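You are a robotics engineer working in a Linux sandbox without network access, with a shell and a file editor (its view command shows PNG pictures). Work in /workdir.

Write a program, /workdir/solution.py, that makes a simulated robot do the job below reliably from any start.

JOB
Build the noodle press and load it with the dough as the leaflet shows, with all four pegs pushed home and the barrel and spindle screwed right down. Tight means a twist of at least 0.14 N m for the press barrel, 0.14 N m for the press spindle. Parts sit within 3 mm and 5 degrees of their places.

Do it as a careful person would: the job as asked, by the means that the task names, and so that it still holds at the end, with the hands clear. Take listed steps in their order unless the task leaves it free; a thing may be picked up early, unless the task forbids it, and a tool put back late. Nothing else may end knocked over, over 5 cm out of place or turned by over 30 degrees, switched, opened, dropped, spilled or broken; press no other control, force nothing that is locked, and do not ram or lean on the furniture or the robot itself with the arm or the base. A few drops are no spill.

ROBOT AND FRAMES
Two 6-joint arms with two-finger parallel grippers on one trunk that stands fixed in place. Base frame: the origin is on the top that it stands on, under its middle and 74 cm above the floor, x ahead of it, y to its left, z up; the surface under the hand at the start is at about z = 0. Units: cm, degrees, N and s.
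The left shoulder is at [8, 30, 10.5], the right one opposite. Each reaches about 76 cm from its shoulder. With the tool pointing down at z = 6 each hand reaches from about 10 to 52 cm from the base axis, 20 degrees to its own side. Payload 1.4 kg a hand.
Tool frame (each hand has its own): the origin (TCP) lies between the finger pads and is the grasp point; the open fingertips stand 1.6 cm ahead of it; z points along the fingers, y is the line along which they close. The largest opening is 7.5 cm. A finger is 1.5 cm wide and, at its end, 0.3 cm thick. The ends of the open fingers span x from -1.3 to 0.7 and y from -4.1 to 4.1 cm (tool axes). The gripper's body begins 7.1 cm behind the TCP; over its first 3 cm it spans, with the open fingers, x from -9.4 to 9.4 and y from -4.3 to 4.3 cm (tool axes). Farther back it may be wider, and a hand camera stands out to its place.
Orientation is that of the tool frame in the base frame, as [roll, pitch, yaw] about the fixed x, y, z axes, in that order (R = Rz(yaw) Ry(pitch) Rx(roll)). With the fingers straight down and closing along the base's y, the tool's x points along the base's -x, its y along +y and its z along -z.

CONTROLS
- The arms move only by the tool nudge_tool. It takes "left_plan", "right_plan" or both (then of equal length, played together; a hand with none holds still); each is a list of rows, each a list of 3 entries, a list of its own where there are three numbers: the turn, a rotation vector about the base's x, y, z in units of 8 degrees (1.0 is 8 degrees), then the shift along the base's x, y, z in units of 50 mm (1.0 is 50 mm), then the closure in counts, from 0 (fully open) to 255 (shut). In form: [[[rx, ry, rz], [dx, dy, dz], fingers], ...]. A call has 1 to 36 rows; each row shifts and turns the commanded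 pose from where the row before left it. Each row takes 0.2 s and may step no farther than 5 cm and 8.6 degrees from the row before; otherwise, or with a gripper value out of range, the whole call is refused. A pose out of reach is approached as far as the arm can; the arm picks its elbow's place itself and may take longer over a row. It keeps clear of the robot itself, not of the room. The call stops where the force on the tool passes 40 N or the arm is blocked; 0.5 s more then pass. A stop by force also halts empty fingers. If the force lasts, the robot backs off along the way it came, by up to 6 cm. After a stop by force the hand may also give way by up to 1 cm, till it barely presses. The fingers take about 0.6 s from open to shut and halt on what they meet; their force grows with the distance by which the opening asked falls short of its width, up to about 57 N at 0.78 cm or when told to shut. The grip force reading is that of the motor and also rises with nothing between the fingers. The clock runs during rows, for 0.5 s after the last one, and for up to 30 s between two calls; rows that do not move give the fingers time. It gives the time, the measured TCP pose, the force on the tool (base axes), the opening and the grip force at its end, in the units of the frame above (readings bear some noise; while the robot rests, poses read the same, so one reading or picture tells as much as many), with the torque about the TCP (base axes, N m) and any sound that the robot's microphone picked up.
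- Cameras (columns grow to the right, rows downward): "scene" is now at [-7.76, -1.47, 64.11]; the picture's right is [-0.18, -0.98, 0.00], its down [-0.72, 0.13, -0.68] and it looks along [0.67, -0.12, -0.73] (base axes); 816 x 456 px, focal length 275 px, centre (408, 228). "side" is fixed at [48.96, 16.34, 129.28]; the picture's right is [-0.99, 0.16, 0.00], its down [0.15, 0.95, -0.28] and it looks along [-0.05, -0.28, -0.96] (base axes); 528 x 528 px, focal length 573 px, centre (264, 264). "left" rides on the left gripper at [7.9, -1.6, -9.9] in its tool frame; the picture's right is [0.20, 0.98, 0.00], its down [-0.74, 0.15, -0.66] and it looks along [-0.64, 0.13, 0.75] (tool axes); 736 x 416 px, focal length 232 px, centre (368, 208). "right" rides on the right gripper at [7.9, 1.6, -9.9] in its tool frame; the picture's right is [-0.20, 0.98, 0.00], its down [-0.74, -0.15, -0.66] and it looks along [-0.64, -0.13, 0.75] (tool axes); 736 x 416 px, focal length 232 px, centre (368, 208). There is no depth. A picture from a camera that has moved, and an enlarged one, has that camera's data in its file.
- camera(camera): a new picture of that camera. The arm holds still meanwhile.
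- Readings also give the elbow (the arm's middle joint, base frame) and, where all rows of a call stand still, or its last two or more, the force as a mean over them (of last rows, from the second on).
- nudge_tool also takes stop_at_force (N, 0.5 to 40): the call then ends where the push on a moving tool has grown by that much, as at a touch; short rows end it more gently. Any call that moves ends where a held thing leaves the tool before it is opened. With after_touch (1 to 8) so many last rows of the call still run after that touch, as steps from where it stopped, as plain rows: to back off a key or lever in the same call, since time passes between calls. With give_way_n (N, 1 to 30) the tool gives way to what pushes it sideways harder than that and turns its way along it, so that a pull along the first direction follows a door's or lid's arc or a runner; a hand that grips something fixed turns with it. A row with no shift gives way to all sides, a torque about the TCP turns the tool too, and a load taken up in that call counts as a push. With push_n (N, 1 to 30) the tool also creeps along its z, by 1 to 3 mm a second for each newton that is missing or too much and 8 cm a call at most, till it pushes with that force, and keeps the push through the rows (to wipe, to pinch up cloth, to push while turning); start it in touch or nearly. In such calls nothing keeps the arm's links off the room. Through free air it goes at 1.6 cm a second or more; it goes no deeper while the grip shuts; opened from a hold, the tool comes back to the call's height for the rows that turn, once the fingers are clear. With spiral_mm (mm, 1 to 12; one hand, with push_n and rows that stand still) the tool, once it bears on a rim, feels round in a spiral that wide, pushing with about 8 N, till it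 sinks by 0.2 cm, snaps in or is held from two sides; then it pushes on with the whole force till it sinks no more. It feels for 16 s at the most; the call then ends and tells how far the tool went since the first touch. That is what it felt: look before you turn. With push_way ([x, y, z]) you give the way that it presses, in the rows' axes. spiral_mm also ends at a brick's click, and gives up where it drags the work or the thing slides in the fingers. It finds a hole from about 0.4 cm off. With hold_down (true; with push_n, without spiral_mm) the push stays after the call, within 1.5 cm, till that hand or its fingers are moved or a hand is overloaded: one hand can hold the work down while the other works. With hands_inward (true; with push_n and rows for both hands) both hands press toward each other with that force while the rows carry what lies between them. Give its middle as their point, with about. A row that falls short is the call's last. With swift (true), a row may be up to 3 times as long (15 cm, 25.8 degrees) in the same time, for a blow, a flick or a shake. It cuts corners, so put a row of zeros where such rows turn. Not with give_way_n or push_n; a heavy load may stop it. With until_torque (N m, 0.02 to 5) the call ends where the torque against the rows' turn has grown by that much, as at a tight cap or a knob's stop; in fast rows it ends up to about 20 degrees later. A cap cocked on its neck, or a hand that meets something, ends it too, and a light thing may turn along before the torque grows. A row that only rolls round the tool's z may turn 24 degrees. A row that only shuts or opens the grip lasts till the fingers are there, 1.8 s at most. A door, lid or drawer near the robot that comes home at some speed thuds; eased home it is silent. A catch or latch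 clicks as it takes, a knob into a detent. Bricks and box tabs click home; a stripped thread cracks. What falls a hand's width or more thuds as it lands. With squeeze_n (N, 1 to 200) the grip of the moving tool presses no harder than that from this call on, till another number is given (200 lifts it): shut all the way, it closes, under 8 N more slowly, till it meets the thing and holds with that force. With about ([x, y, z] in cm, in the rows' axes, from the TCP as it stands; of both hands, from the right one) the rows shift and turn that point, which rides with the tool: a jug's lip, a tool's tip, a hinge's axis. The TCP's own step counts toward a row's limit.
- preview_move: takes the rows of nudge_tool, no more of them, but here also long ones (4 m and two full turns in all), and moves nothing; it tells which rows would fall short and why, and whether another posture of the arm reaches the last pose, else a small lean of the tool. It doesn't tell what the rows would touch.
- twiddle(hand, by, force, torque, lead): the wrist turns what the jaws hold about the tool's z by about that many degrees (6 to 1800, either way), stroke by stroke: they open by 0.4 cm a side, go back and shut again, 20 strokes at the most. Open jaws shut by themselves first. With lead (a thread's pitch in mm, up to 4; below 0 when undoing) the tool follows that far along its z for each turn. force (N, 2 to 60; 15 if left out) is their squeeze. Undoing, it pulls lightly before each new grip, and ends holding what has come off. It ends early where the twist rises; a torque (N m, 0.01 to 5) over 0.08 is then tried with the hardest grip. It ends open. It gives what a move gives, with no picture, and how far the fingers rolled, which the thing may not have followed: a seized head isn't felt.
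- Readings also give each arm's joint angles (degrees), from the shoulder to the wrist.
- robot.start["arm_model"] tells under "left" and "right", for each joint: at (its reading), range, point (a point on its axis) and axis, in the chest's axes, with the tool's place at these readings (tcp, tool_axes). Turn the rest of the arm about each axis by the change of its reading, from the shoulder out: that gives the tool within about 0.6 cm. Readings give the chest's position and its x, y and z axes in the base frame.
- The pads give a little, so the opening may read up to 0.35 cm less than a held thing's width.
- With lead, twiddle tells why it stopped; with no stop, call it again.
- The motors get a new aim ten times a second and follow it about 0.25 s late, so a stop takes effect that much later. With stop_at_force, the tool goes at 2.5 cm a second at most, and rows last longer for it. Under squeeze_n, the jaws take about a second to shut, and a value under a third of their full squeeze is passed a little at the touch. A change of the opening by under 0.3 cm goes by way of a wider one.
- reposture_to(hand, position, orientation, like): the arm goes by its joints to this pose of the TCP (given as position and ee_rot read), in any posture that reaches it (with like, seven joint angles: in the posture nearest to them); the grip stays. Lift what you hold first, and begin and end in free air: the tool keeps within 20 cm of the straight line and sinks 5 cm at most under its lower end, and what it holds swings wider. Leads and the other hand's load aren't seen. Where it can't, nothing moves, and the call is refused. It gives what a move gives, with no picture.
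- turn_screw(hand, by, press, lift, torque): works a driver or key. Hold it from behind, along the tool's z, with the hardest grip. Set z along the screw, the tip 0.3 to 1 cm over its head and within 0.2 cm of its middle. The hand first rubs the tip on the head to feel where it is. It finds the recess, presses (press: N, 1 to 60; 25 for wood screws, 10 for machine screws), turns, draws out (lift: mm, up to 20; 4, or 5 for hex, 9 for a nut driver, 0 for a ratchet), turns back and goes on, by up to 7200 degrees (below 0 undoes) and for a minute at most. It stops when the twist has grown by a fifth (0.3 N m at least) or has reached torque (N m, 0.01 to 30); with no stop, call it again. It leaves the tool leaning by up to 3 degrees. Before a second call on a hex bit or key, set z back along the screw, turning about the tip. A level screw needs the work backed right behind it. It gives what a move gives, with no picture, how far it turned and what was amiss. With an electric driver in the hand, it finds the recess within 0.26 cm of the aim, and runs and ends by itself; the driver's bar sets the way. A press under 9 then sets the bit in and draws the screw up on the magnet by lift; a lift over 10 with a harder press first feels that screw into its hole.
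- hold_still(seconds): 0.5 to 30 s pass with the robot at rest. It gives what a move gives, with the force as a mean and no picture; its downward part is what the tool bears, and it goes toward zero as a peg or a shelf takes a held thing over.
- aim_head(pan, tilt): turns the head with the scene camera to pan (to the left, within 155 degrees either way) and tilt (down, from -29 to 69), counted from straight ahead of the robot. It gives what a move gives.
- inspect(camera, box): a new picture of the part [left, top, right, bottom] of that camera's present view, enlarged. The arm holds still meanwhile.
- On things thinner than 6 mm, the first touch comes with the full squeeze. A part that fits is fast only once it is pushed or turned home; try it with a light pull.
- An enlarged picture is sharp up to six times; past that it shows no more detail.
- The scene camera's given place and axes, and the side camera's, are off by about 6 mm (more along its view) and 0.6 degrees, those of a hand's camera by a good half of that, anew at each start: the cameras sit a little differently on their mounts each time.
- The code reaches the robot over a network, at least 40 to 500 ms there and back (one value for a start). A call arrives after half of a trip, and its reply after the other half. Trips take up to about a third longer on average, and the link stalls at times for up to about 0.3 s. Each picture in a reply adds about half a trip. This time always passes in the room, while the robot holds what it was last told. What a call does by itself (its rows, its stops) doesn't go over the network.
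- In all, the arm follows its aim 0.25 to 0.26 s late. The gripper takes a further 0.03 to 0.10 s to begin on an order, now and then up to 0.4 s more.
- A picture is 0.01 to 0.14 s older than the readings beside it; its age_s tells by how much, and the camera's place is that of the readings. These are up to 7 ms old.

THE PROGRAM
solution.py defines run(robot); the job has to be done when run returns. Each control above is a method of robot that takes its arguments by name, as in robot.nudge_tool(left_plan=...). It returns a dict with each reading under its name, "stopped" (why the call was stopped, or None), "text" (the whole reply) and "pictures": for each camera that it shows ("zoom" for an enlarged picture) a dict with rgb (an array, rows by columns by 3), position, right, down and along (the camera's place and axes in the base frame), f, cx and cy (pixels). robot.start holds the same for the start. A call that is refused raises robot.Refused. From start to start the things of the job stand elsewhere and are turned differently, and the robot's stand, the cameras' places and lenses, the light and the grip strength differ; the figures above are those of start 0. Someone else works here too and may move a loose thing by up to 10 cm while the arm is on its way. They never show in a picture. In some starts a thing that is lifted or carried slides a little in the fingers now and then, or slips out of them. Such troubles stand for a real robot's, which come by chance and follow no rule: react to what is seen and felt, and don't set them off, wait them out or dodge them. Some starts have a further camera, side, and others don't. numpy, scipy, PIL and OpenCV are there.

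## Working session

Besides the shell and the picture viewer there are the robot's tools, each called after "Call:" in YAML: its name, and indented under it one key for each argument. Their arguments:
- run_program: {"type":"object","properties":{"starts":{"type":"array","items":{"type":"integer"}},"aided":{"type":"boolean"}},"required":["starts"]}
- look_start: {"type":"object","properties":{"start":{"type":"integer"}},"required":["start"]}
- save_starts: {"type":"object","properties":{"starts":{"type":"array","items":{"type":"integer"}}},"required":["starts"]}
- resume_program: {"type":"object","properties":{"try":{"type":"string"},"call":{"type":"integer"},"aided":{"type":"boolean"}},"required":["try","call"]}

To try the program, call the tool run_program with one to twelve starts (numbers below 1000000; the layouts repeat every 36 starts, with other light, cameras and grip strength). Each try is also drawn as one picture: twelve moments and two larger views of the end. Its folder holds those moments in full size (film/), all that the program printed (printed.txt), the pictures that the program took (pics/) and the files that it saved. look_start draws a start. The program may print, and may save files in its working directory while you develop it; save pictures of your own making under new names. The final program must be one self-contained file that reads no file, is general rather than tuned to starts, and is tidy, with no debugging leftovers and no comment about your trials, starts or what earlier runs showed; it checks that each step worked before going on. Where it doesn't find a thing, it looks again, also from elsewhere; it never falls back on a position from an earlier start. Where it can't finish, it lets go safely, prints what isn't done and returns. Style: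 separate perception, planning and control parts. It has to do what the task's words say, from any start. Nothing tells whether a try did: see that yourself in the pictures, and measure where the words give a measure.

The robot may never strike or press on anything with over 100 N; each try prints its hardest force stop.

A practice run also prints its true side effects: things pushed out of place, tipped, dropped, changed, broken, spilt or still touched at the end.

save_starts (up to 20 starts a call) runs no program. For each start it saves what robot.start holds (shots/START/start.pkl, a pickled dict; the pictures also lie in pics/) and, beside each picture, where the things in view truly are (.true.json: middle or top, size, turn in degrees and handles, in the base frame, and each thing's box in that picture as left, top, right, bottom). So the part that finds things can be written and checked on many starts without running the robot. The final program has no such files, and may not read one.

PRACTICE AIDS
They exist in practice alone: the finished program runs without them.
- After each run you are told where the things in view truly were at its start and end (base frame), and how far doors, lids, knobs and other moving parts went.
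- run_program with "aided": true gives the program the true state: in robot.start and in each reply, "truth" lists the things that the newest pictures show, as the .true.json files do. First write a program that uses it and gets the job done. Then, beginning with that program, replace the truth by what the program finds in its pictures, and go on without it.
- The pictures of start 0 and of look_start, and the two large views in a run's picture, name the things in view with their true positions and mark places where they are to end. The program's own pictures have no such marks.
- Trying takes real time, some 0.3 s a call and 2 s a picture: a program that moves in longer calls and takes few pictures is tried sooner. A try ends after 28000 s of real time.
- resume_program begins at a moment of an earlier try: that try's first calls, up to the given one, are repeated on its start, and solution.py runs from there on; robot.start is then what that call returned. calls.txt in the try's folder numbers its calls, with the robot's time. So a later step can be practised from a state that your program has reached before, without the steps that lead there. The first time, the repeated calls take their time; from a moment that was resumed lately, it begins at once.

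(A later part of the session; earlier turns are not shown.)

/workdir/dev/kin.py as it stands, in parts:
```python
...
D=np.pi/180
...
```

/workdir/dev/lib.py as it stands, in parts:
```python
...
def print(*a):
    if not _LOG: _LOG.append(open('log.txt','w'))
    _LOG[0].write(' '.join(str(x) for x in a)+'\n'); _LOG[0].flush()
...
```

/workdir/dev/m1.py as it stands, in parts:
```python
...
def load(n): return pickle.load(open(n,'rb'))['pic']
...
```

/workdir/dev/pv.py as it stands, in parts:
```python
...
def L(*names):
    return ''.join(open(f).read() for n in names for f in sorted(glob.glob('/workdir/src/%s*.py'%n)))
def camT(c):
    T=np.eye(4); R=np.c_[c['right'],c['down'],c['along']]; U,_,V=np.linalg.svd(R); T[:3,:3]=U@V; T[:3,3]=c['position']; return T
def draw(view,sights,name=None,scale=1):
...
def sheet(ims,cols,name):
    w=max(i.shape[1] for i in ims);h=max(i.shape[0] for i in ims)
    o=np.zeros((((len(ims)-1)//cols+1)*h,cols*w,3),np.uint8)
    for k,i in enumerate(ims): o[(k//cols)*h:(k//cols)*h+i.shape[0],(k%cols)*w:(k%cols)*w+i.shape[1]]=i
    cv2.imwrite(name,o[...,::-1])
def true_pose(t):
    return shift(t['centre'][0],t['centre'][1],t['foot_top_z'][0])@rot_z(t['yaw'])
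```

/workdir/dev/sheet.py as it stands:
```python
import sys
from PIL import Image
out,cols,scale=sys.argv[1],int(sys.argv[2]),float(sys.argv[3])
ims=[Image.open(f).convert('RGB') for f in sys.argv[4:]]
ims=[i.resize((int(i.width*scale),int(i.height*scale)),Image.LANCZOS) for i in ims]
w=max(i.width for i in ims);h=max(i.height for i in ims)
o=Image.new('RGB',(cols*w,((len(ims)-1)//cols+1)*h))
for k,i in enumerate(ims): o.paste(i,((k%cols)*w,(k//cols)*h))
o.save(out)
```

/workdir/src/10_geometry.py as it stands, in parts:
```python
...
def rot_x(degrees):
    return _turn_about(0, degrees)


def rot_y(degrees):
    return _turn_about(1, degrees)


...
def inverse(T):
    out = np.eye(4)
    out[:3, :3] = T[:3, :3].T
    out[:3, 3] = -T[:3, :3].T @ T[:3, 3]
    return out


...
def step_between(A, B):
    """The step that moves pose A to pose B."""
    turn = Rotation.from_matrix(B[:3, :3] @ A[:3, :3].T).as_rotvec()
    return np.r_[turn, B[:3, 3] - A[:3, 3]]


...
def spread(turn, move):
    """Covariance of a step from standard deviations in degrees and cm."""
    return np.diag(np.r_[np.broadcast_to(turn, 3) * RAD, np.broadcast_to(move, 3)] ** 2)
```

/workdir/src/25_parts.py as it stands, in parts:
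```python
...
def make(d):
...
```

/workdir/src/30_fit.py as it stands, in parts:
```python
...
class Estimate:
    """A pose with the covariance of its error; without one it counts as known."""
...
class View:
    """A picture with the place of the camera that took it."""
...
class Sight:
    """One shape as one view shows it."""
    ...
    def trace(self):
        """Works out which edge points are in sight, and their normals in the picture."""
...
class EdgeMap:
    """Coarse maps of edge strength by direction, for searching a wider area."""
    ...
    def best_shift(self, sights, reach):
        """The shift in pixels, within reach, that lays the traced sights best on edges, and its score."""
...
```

View /workdir/start0/pics/000_scene.png

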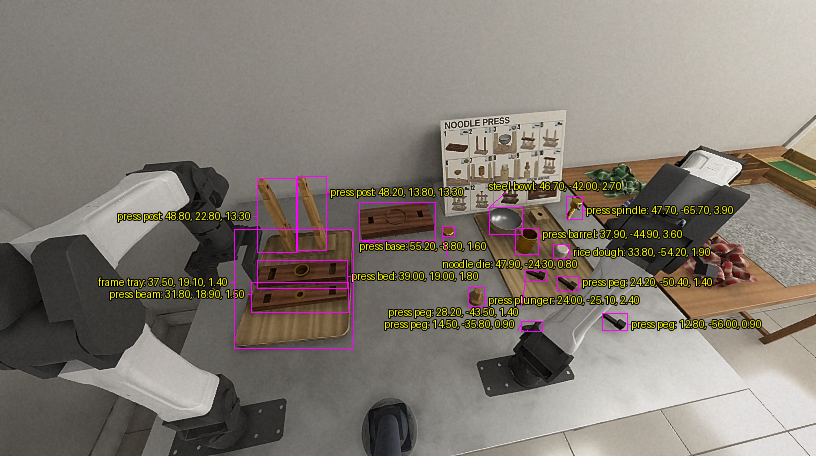

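```bash
cd /workdir; ls pics runs/008_start14 runs/004_start0 | head -150; cat dev/e2.py; python -c "
import pickle
s=pickle.load(open('runs/007_start12/start.pkl','rb'))
for t in s['truth']: print(t)
"
```

```text
pics:
a.png
all0.png
all1.png
b.png
leaf.png

runs/004_start0:
calls.txt
film
film.png
grip0.pkl
grip0.png
grip1.pkl
grip1.png
grip2.pkl
grip2.png
grip3.pkl
grip3.png
grips0.pkl
grips0.png
grips1.pkl
grips1.png
grips2.pkl
grips2.png
grips3.pkl
grips3.png
pics
printed.txt
sc_base.pkl
sc_base.png
sc_bedbeam.pkl
sc_bedbeam.png
sc_plunger.pkl
sc_plunger.png
sc_postbot.pkl
sc_postbot.png
sc_postmid.pkl
sc_postmid.png
sc_posts.pkl
sc_posts.png
sc_posttop.pkl
sc_posttop.png
sc_small.pkl
sc_small.png
sc_spindle.pkl
sc_spindle.png
sd_base.pkl
sd_base.png
sd_bedbeam.pkl
sd_bedbeam.png
sd_posts.pkl
sd_posts.png
sd_small.pkl
sd_small.png
solution.py
tip0.pkl
tip0.png
tip1.pkl
tip1.png
tip2.pkl
tip2.png
tip3.pkl
tip3.png

runs/008_start14:
barrel.pkl
barrel.png
barrel_w.pkl
barrel_w.png
bed.pkl
bed.png
bed_w.pkl
bed_w.png
bowl.pkl
bowl.png
bowl_w.pkl
bowl_w.png
calls.txt
die.pkl
die.png
die_w.pkl
die_w.png
dough.pkl
dough.png
dough_w.pkl
dough_w.png
film
film.png
gx0.pkl
gx0.png
gx255.pkl
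gx255.png
gxx0.pkl
gxx0.png
gxx255.pkl
gxx255.png
gy0.pkl
gy0.png
gy255.pkl
gy255.png
gz0.pkl
gz0.png
gz255.pkl
gz255.png
log.txt
pegside.pkl
pegside.png
pegside_w.pkl
pegside_w.png
pegtop.pkl
pegtop.png
pegtop_w.pkl
pegtop_w.png
pics
plunger.pkl
plunger.png
plunger_w.pkl
plunger_w.png
post.pkl
post.png
post13.pkl
post13.png
post22.pkl
post22.png
post4.pkl
post4.png
post_w.pkl
post_w.png
printed.txt
solution.py
spindle.pkl
spindle.png
spindle_w.pkl
spindle_w.png
def run(robot):
    g=Rig(robot); truth=robot.start['truth']
    pickle.dump(robot.start,open('start.pkl','wb'))
    T={t['name']:t for t in truth}
    rng=np.random.default_rng(int(abs(T['press base']['centre'][0]*10)))
    B=np.array(T['press base']['centre'])
    for h in SG:
        p,R=g.cmd[h]; q=ik(h,p,R)
        g.joint(h,[q[0],-18,85,80,90,0]); g.joint(h,[q[0],-20,78,72,90,0]); g.joint(h,[-30,-20,78,72,90,0])
    g.shot('scene','scene')
    for n in ['press base','press bed','press beam']: g.zoom('scene',T[n]['centre'],14,'sc_'+n[6:])
    g.zoom('scene',T['press post']['centre'],15,'sc_post')
    for h in SG:
        cur=ik(h,*g.cmd[h]); home=cur.copy(); k=0
        for it in range(200000):
            q=rng.uniform([-10,-50,50,-20,10,-110],[100,60,160,86,170,110])
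            if np.abs(q-cur).max()>100: continue
            p,R=fk(h,q); c,C=campose(h,p,R); v=C.T@(B-c)
            if not(15<v[2]<42) or abs(v[0]/v[2])>0.75 or not(-0.65<v[1]/v[2]<-0.15) or c[2]<14: continue
            if not safe(h,q,truth) or not safepath(h,cur,q,truth): continue
            if k>=19 and not safepath(h,q,home,truth): continue
            r=g.joint(h,q); cur=q
            g.shot(h,'%s_%02d'%(h,k)); g.say(h)
            k+=1
            if k==20: break
        g.joint(h,home)
        for gr in (0,128,255):
            g.path(h,[g.cmd[h]]*5,grip=gr); g.say(h)
            r=g.call('inspect',camera=h,box=[248,130,488,266]); g.keep('%s_fing%d'%(h,gr),r['pictures']['zoom'],h)
            if gr!=128: g.shot(h,'%s_fingw%d'%(h,gr))
        g.path(h,[g.cmd[h]]*4,grip=0)
{'name': 'press base', 'centre': [44.9, 0.8, 1.6], 'size': [23.0, 11.0, 3.2], 'yaw': -121.0, 'tilt': 0, 'foot_top_z': [0.0, 3.2]}
{'name': 'press post', 'centre': [50.9, 34.4, 13.3], 'size': [1.6, 5.6, 25.3], 'yaw': -94.0, 'tilt': 0, 'foot_top_z': [0.6, 25.9]}
{'name': 'press post', 'centre': [50.3, 25.4, 13.3], 'size': [1.6, 5.6, 25.3], 'yaw': -94.0, 'tilt': 0, 'foot_top_z': [0.6, 25.9]}
{'name': 'steel bowl', 'centre': [45.5, -27.8, 2.7], 'size': [10.0, 9.8, 4.4], 'yaw': -94.0, 'tilt': 0, 'foot_top_z': [0.5, 4.9]}
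{'name': 'press bed', 'centre': [41.1, 30.5, 1.8], 'size': [23.0, 5.6, 2.6], 'yaw': -94.0, 'tilt': 0, 'foot_top_z': [0.5, 3.1]}
{'name': 'noodle die', 'centre': [34.9, -32.2, 1.3], 'size': [3.9, 3.9, 1.5], 'yaw': -62.0, 'tilt': 0, 'foot_top_z': [0.5, 2.0]}
{'name': 'rice dough', 'centre': [38.8, -59.5, 1.4], 'size': [3.6, 3.6, 2.8], 'yaw': -24.0, 'tilt': 0, 'foot_top_z': [0.0, 2.8]}
{'name': 'press plunger', 'centre': [24.2, -7.0, 2.4], 'size': [3.8, 3.8, 4.8], 'yaw': 73.0, 'tilt': 0, 'foot_top_z': [0.0, 4.8]}
{'name': 'press beam', 'centre': [32.1, 31.1, 1.5], 'size': [23.0, 4.2, 2.0], 'yaw': -94.0, 'tilt': 0, 'foot_top_z': [0.5, 2.5]}
{'name': 'press peg', 'centre': [27.9, -37.6, 1.4], 'size': [4.8, 1.6, 1.8], 'yaw': 98.0, 'tilt': 0, 'foot_top_z': [0.5, 2.3]}
{'name': 'press peg', 'centre': [27.4, -45.5, 1.4], 'size': [4.8, 1.6, 1.8], 'yaw': 32.0, 'tilt': 0, 'foot_top_z': [0.5, 2.3]}
{'name': 'press peg', 'centre': [22.2, -35.8, 1.4], 'size': [4.8, 1.6, 1.8], 'yaw': -88.0, 'tilt': 0, 'foot_top_z': [0.5, 2.3]}
{'name': 'press peg', 'centre': [9.5, -45.7, 0.9], 'size': [4.8, 1.6, 1.8], 'yaw': -166.0, 'tilt': 0, 'foot_top_z': [0.0, 1.8]}
{'name': 'press barrel', 'centre': [35.4, -42.0, 3.6], 'size': [4.8, 4.8, 6.2], 'yaw': -47.0, 'tilt': 0, 'foot_top_z': [0.5, 6.7]}
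{'name': 'press spindle', 'centre': [46.4, -46.1, 4.4], 'size': [6.0, 3.0, 7.7], 'yaw': 164.0, 'tilt': 0, 'foot_top_z': [0.5, 8.2]}
{'name': 'fittings tray', 'centre': [35.6, -35.0, 1.6], 'size': [26.0, 34.0, 3.1], 'yaw': -88.0, 'tilt': 0, 'foot_top_z': [0.0, 3.1]}
```

```bash
cd /workdir; python dev/sheet.py pics/a.png 3 0.66 runs/008_start14/{plunger,die,bowl,barrel,spindle,dough,pegtop,pegside,bed}.png; cat dev/e3.py
```

```text
def look(g,h,truth,P,dist,az,el,name,half,tries=4000):
    "hand camera to look at P from about this direction"
    rng=np.random.default_rng(1); best=None; cur=ik(h,*g.cmd[h]); P=np.array(P,float)
    for it in range(tries):
        a=az+rng.normal()*10; e=el+rng.normal()*6; d=dist*rng.uniform(.9,1.2)
        dirv=rz(a)@ry(e)@[1,0,0]; c=P-dirv*d
        R=tool(a+rng.normal()*15,90-e-41+rng.uniform(5,40),rng.normal()*25)
        p=c-R@CAM[h][0]; q=ik(h,p,R)
        if margin(q)<3: continue
        v=(R@CAM[h][1]).T@dirv
        if not(-.7<v[1]/v[2]<-.2 and abs(v[0]/v[2])<.6): continue
        cost=abs(a-az)+abs(e-el)+abs(d-dist)*3
        if (best is None or cost<best[0]) and safe(h,q,truth,6) and safepath(h,cur,q,truth,6): best=(cost,q)
    if best is None: print('none',name); return
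    g.joint(h,best[1]); g.shot(h,name+'_w'); g.zoom(h,P,half,name)
def run(robot):
    g=Rig(robot); truth=robot.start['truth']; T={t['name'].split()[-1]:t['centre'] for t in truth}
    for h in SG:
        p,R=g.cmd[h]; q=ik(h,p,R)
        g.joint(h,[q[0],-18,85,80,90,0]); g.joint(h,[q[0],-20,78,72,90,0]); g.joint(h,[-30,-20,78,72,90,0])
    g.shot('scene')
    h='right'; E=np.array(g.cams['scene']['position'])
    for gr in (0,255):
        for nm,ax,sg in [('y',1,1),('x',0,-1),('xx',0,1),('z',2,1)]:
            best=None; rng=np.random.default_rng(0); cur=ik(h,*g.cmd[h])
            for it in range(30000):
                q=rng.uniform([0,-40,40,-85,5,-115],[90,50,140,86,175,115]); p,R=fk(h,q)
                c=p-R[:,2]*6; v=E-c; d=np.linalg.norm(v); k=np.dot(v/d,R[:,ax]*sg)
                if ax==1: k=abs(k)
                if not 32<d<55 or abs(c[1])>20 or c[0]<12 or c[2]>45 : continue
                if (best is None or k>best[0]) and safe(h,q,truth) and safepath(h,cur,q,truth): best=(k,q)
            print(nm,best); g.joint(h,best[1],grip=gr); g.path(h,[g.cmd[h]]*3); p,R=g.pose(h)
            g.zoom('scene',p-R[:,2]*7-R[:,0]*1,13,'g%s%d'%(nm,gr))
    g.path(h,[g.cmd[h]]*3,grip=0)
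    pegs=[t for t in truth if 'peg' in t['name']]
    look(g,h,truth,T['plunger'],17,60,25,'plunger',4.5)
    look(g,h,truth,T['die'],17,20,25,'die',4)
    look(g,h,truth,T['bowl'],22,20,20,'bowl',7)
    look(g,h,truth,T['barrel'],20,0,25,'barrel',6)
    look(g,h,truth,T['spindle'],22,-30,20,'spindle',6)
    look(g,h,truth,T['dough'],18,-40,25,'dough',4)
    look(g,h,truth,pegs[0]['centre'],14,0,75,'pegtop',3.5)
    look(g,h,truth,pegs[0]['centre'],16,0,25,'pegside',3.5)
    look(g,h,truth,pegs[0]['centre'],16,-45,35,'pegobl',3.5)
    P=np.array(T['post'])
    look(g,h,truth,P,33,70,10,'post',15)
    for z in (4,13,22): g.zoom(h,[P[0],P[1],z],6,'post%d'%z)
    look(g,h,truth,T['bed'],22,60,25,'bed',8)
```

View /workdir/pics/a.png

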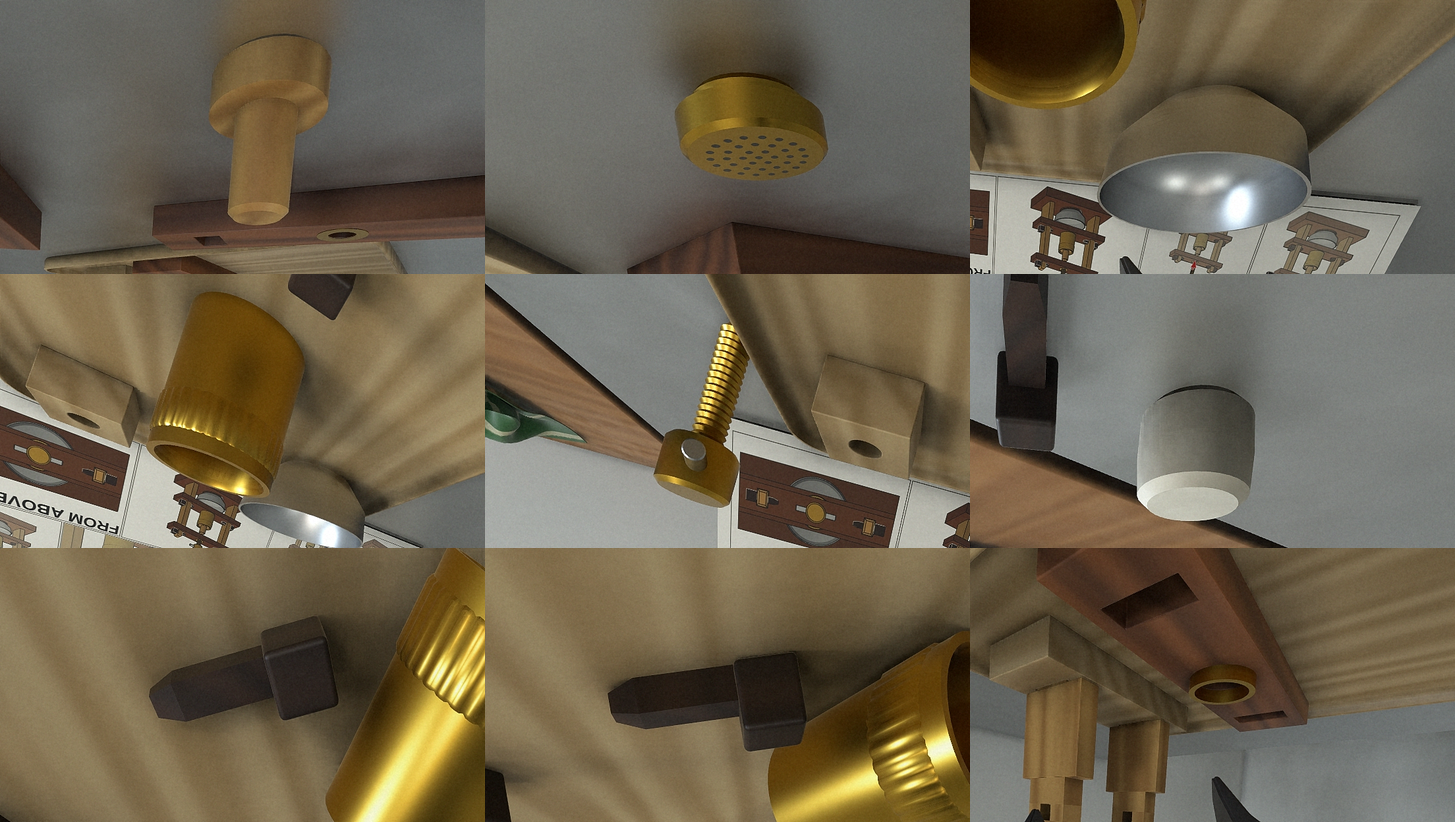

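View /workdir/pics/leaf.png

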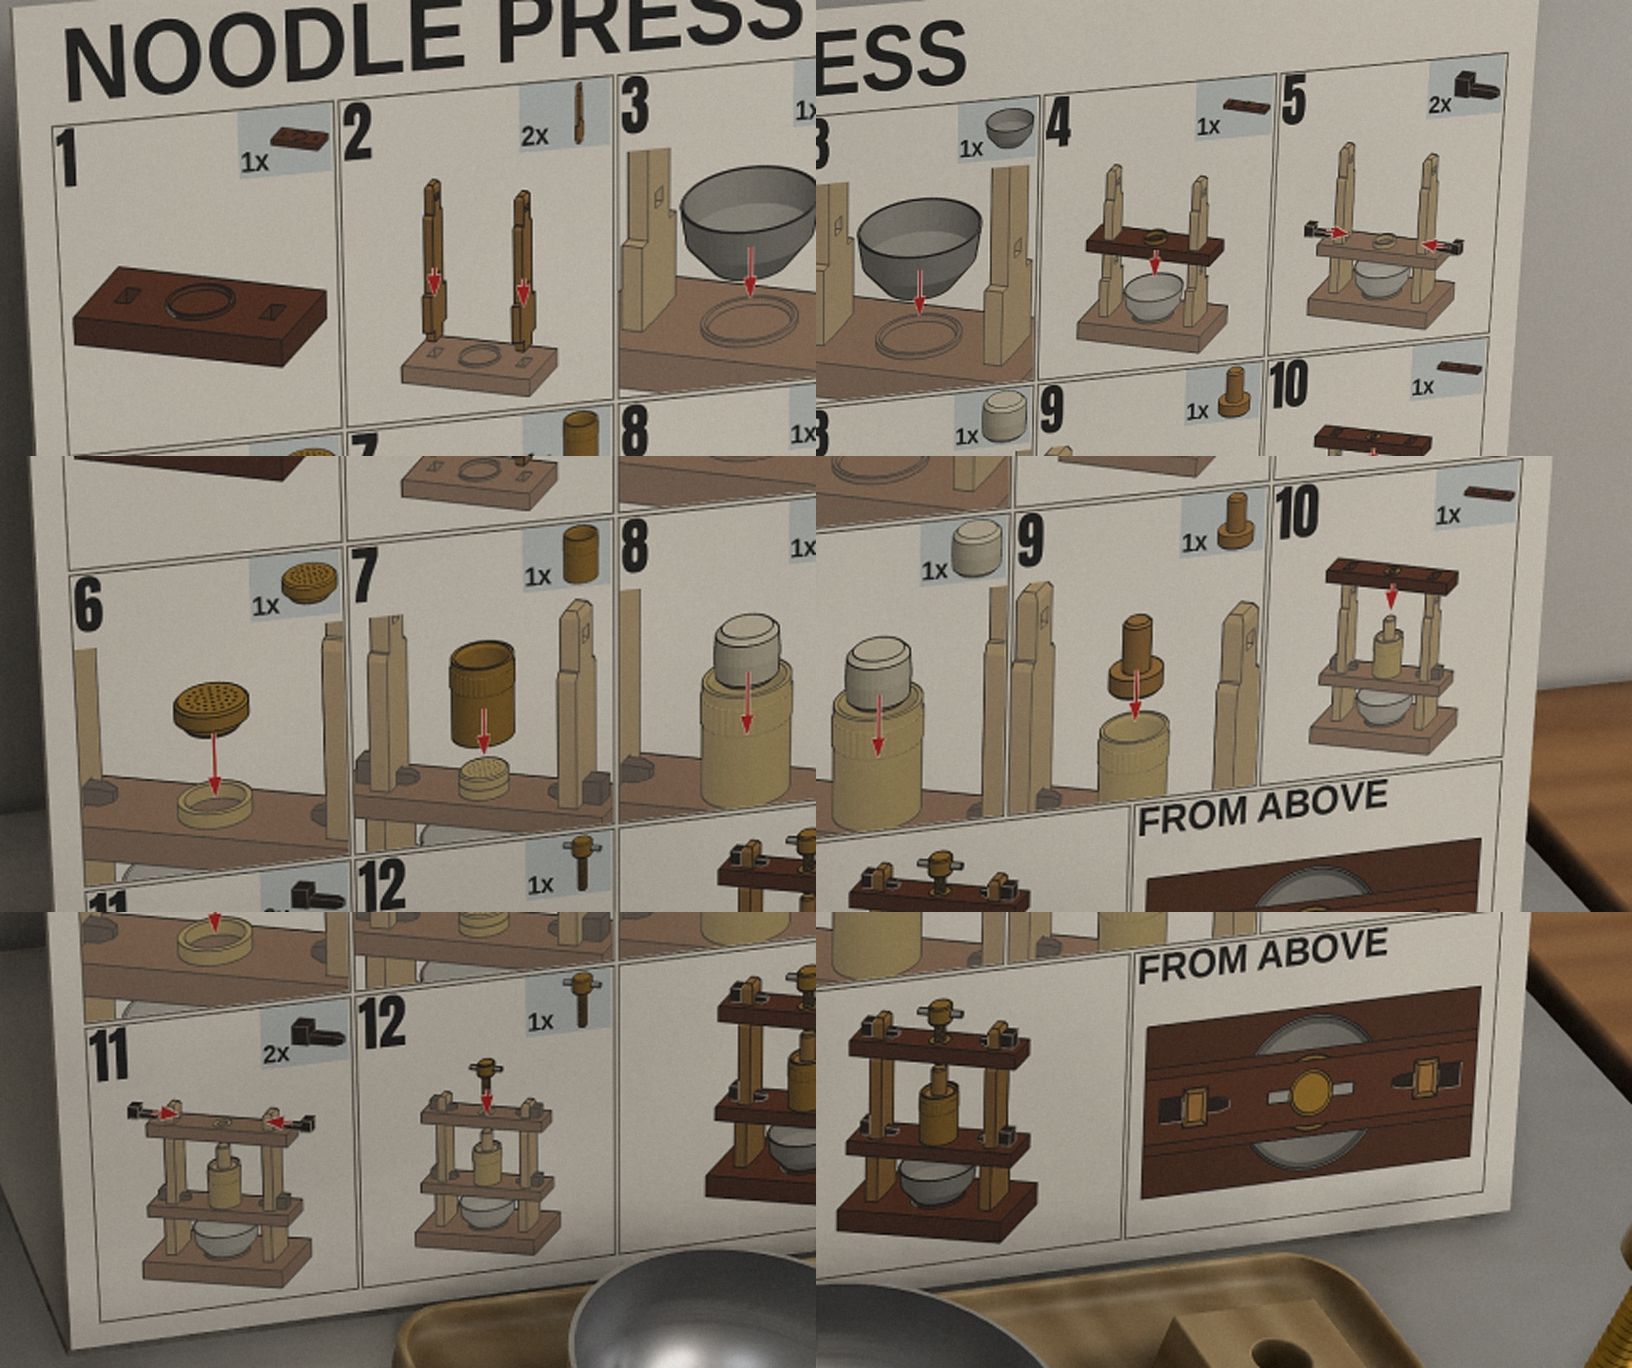

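```bash
cd /workdir; cat > dev/f2.py <<'EOF'
exec(open('/workdir/dev/pv.py').read()); exec(L('10','20','25','30'))
np.set_printoptions(precision=2,suppress=True,linewidth=200)
S=make(DIM); OUT={}
for st in (12,14,18,5):
    d='/workdir/runs/007_start%d/'%st; tr=pickle.load(open(d+'start.pkl','rb'))['truth']
    pics={n:pickle.load(open(d+'sc_%s.pkl'%n,'rb'))['pic'] for n in S}
    cam=Estimate(camT(pics['base']),spread(.6,.6)); c0=cam.T.copy()
    V={n:View(p,cam) for n,p in pics.items()}
    sights=[];E=[]
    for t in tr:
        n=t['name'].split()[-1]
        if n in S:
            e=Estimate(true_pose(t),spread([.01,.01,.3],[.03,.03,.01 if n!='post' else .03])); E.append((n,e))
            sights.append(Sight(V[n],S[n],e))
    s=sights[0]; s.trace(); sh,sc=EdgeMap(s.view,3).best_shift([s],50)
    cam.T=cam.T@rot_y(-sh[0]/s.view.f/RAD)@rot_x(sh[1]/s.view.f/RAD)
    q=fit(sights,(.8,.4,.2,.1),{cam:c0})
    for n,e in E: e.cov=None
    ims=[]
    for h in ('left','right'):
        corr=np.eye(4); rows=[]
        for k in range(20):
            try: D=pickle.load(open(d+'%s_%02d.pkl'%(h,k),'rb'))
            except FileNotFoundError: break
            c0=camT(D['pic']); best=None
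            for init in (c0@corr,c0):
                cam=Estimate(init,spread(4,1.5)); v=View(D['pic'],cam)
                ss=[Sight(v,S[n],e,[(S[m],f) for m,f in E if f is not e]) for n,e in E]
                ss[0].trace(); sh,sc=EdgeMap(v,2).best_shift(ss[:1],40)
                cam.T=cam.T@rot_y(-sh[0]/v.f/RAD*.8)@rot_x(sh[1]/v.f/RAD*.8)
                fit(ss[:1],(1.5,1.0,.6,.3),{cam:c0}); cam.cov=spread(4,1.5)
                q=fit(ss,(.6,.3,.15),{cam:c0})
                if best is None or q[0]>best[0][0]: best=(q,cam,v,ss)
            q,cam,v,ss=best
            if q[0]>.55: corr=inverse(c0)@cam.T
            x=step_between(np.eye(4),inverse(c0)@cam.T)
            qq=np.delete(D['read'][h+'_joint angles'],2)
            if st==12: print(st,h,k,np.array(q),x[:3]/RAD,x[3:],np.sqrt(np.diag(cam.cov))[3:],qq)
            rows.append(dict(q=qq,c0=c0,T=cam.T,cov=cam.cov,ql=q[0],read=D['read']))
            if k in (2,9,15): ims.append(draw(v,ss))
        OUT[st,h]=rows
    if st==12: sheet(ims,2,'/workdir/pics/a.png')
pickle.dump(OUT,open('/workdir/dev/armdata.pkl','wb'))
EOF
python dev/f2.py
```

```text
12 left 0 [0.86 0.   0.74 0.83 0.  ] [-0.21  0.16  1.18] [-0.08  0.11  0.13] [0.03 0.03 0.04] [ 13.2 -12.4 113.9  40.8  51.8  -8.9]
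12 left 1 [0.87 0.78 0.76 0.73 0.  ] [-0.54  0.25  2.05] [-0.36 -0.07  0.05] [0.03 0.06 0.08] [ 82.7   4.   89.2  78.9 132.7  26.1]
12 left 2 [0.86 0.   0.74 0.65 0.  ] [-0.34 -0.68  2.05] [ 0.07 -0.06  0.02] [0.03 0.11 0.08] [ 84.8 -43.  139.2  30.2 129.2  15.8]
12 left 3 [0.87 0.29 0.51 0.33 0.18] [-0.59 -0.51  1.62] [ 0.5  -0.09  0.18] [0.04 0.06 0.06] [ 47.  -46.8 155.8   7.9  94.2  97.9]
12 left 4 [0.84 0.73 0.73 0.77 0.78] [-0.68  0.18  1.71] [-0.21 -0.24  0.07] [0.03 0.04 0.05] [ 61.6   8.1  70.1  78.2 110.7  36.7]
12 left 5 [0.67 0.   0.   0.   0.  ] [-0.27 -0.61  1.34] [-0.02  0.23  0.29] [0.13 0.1  0.15] [ 44.7 -14.4 131.7  12.8 110.2 -56.3]
12 left 6 [0.72 0.   0.7  0.   0.  ] [-0.22  0.48  1.41] [-0.25  0.14  0.32] [0.03 0.06 0.05] [ 55.6  42.4  53.7  83.7 131.9   2.9]
12 left 7 [0.7  0.26 0.52 0.62 0.29] [-0.89 -0.48  1.14] [ 0.35 -0.24  0.11] [0.08 0.05 0.08] [  5.2 -15.4 110.   78.4  59.3  34.9]
12 left 8 [0.87 0.   0.   0.   0.  ] [-0.23  0.19  1.02] [0.22 0.15 0.12] [0.14 0.18 0.09] [20.  27.2 60.2 72.1 34.9  8.7]
12 left 9 [0.85 0.   0.   0.   0.  ] [-0.21 -0.71  0.99] [0.14 0.1  0.18] [0.14 0.09 0.14] [ 39.5 -17.  133.1  -1.6 100.2 -58.8]
12 left 10 [0.79 0.   0.   0.   0.  ] [-0.32  0.36  1.39] [-0.24  0.15  0.28] [0.03 0.1  0.07] [ 61.4  43.2  56.1  82.3 150.4   6.2]
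12 left 11 [0.71 0.28 0.45 0.35 0.46] [-0.57 -0.46  1.17] [0.33 0.08 0.38] [0.04 0.06 0.06] [ 19.1 -36.6 141.7  53.4  59.8  74.4]
12 left 12 [0.86 0.   0.   0.   0.  ] [ 0.33 -0.07  1.62] [-0.05  0.01  0.15] [0.11 0.22 0.1 ] [ 64.6 -18.  122.1  40.2  95.3 -20. ]
12 left 13 [0.69 0.   0.   0.   0.  ] [-0.34 -0.88  0.72] [0.15 0.21 0.56] [0.21 0.12 0.05] [  45.7   23.5   88.2   30.4   98.6 -107.9]
12 left 14 [0.85 0.   0.   0.   0.  ] [-0.51 -0.3   2.1 ] [-0.03  0.26  0.27] [0.09 0.18 0.11] [ 74.1   5.6 125.9  -9.4 162.3 -61.5]
12 left 15 [0.84 0.   0.   0.   0.  ] [-0.07 -0.16  1.79] [-0.14 -0.16  0.08] [0.09 0.16 0.13] [58.3 18.8 60.7 68.9 93.9 13.1]
12 left 16 [0.86 0.   0.   0.   0.  ] [-0.11 -0.16  1.35] [-0.19  0.12  0.25] [0.18 0.24 0.13] [ 44.8  19.3  61.4  82.   96.6 -28.6]
12 left 17 [0.86 0.   0.62 0.75 0.  ] [-0.17 -0.04  1.85] [ 0.14 -0.22  0.1 ] [0.03 0.08 0.07] [ 42.8  -7.6 116.6  18.7  80.7  37.4]
12 left 18 [0.85 0.69 0.72 0.76 0.76] [-0.56  0.07  1.74] [-0.05 -0.05  0.15] [0.02 0.04 0.04] [ 68.7 -19.5 122.7  49.6 124.6  28.4]
12 left 19 [0.81 0.67 0.7  0.74 0.  ] [-0.75 -0.04  2.01] [-0.1  -0.26  0.1 ] [0.03 0.04 0.05] [ 73.8  -5.5 107.1  49.6 128.5  34.4]
12 right 0 [0.53 0.27 0.23 0.33 0.25] [-5.2  -2.14 -1.02] [ 1.95 -2.13 -1.23] [0.03 0.05 0.04] [ 62.2  10.   99.1  35.3 122.6  18.5]
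12 right 1 [0.82 0.82 0.81 0.   0.  ] [-1.34 -0.67  3.7 ] [ 0.86 -0.12 -1.29] [0.05 0.09 0.12] [ 63.9 -39.  131.   24.2 118.3  58.7]
12 right 2 [0.78 0.37 0.6  0.75 0.  ] [-1.14  0.16  2.85] [ 0.03 -0.33 -0.67] [0.05 0.07 0.05] [26.2 32.  58.2 63.  59.5 59.3]
12 right 3 [0.82 0.13 0.46 0.4  0.74] [-1.58 -2.81  3.14] [2.15 0.13 0.01] [0.09 0.08 0.1 ] [ 94.5  -0.7 104.7  75.9 120.1  -1.4]
12 right 4 [0.83 0.57 0.63 0.82 0.  ] [-0.95  0.36  1.68] [ 0.02 -0.25 -1.06] [0.04 0.03 0.07] [ 2.  16.4 92.9 32.9 24.1 44.9]
12 right 5 [0.82 0.69 0.69 0.78 0.79] [-2.1  -0.89  2.84] [ 1.51 -0.82 -0.94] [0.09 0.08 0.1 ] [ 86.8 -40.7 116.4  51.2 109.2  32.4]
12 right 6 [0.84 0.73 0.74 0.77 0.  ] [-1.64  0.15  2.89] [ 0.35 -0.59 -1.04] [0.04 0.06 0.07] [41.  -6.5 98.1 40.8 77.7 52.3]
12 right 7 [0.83 0.29 0.58 0.78 0.77] [-1.88 -2.54  2.71] [ 2.06 -0.34 -0.29] [0.09 0.08 0.1 ] [ 93.6  -2.4  97.1  67.  121.2   4.2]
12 right 8 [0.84 0.61 0.53 0.8  0.83] [-2.87 -2.05  2.34] [ 0.86 -0.29 -0.74] [0.04 0.03 0.06] [ 27.   -1.4  87.4  59.3  91.9 -17.7]
12 right 9 [0.81 0.56 0.68 0.7  0.69] [-0.58 -3.6   3.  ] [ 1.3   0.9  -0.31] [0.05 0.07 0.07] [ 80.3  19.6  76.4  71.9 150.6 -71. ]
12 right 10 [0.82 0.45 0.45 0.78 0.52] [-1.95 -3.4   2.62] [ 1.63 -0.02 -0.33] [0.04 0.03 0.05] [ 67.5  13.8 100.6  47.1 133.5 -33.6]
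12 right 11 [0.83 0.68 0.65 0.54 0.5 ] [-0.98 -3.53  1.18] [ 0.39  0.76 -0.62] [0.04 0.03 0.07] [ 57.9 -36.3 157.9 -18.4 115.6 -95. ]
12 right 12 [0.84 0.58 0.64 0.26 0.28] [-0.33 -3.7   2.44] [ 0.92  0.57 -0.19] [0.03 0.04 0.03] [  60.9   29.5   67.7   66.4  127.1 -102.1]
12 right 13 [0.83 0.66 0.67 0.78 0.74] [-2.96 -1.98  2.  ] [ 0.54 -0.32 -0.82] [0.05 0.03 0.07] [  5.3 -12.6  96.2  67.   82.  -28.1]
12 right 14 [0.86 0.   0.82 0.   0.  ] [-0.91 -1.29  3.87] [ 0.72  0.05 -1.19] [0.03 0.12 0.13] [ 72.7 -15.8 126.6  12.3 142.7  71.6]
12 right 15 [0.82 0.82 0.76 0.   0.  ] [-0.74 -2.08  4.01] [ 0.67 -0.49 -1.64] [0.07 0.08 0.11] [ 92.1 -22.7 118.6  76.  141.4 104.1]
12 right 16 [0.81 0.   0.56 0.84 0.87] [0.24 0.24 2.15] [-0.14  0.05 -1.26] [0.09 0.07 0.11] [  4.4 -27.4 146.7  12.3  44.3  99.1]
12 right 17 [0.74 0.66 0.66 0.79 0.  ] [-1.55  0.47  2.23] [-0.09 -0.25 -0.86] [0.05 0.04 0.1 ] [  5.8  -3.7 113.8  41.6  39.4  40.3]
12 right 18 [0.82 0.63 0.62 0.79 0.  ] [-1.8   0.18  2.24] [ 0.1  -0.22 -0.9 ] [0.05 0.06 0.1 ] [ 8.9 13.6 68.6 67.4 43.3 31. ]
12 right 19 [0.87 0.74 0.75 0.81 0.  ] [-1.49 -0.56  3.4 ] [ 0.63 -0.7  -1.01] [0.03 0.05 0.05] [ 56.2  11.7  75.1  53.1 101.   55. ]
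```

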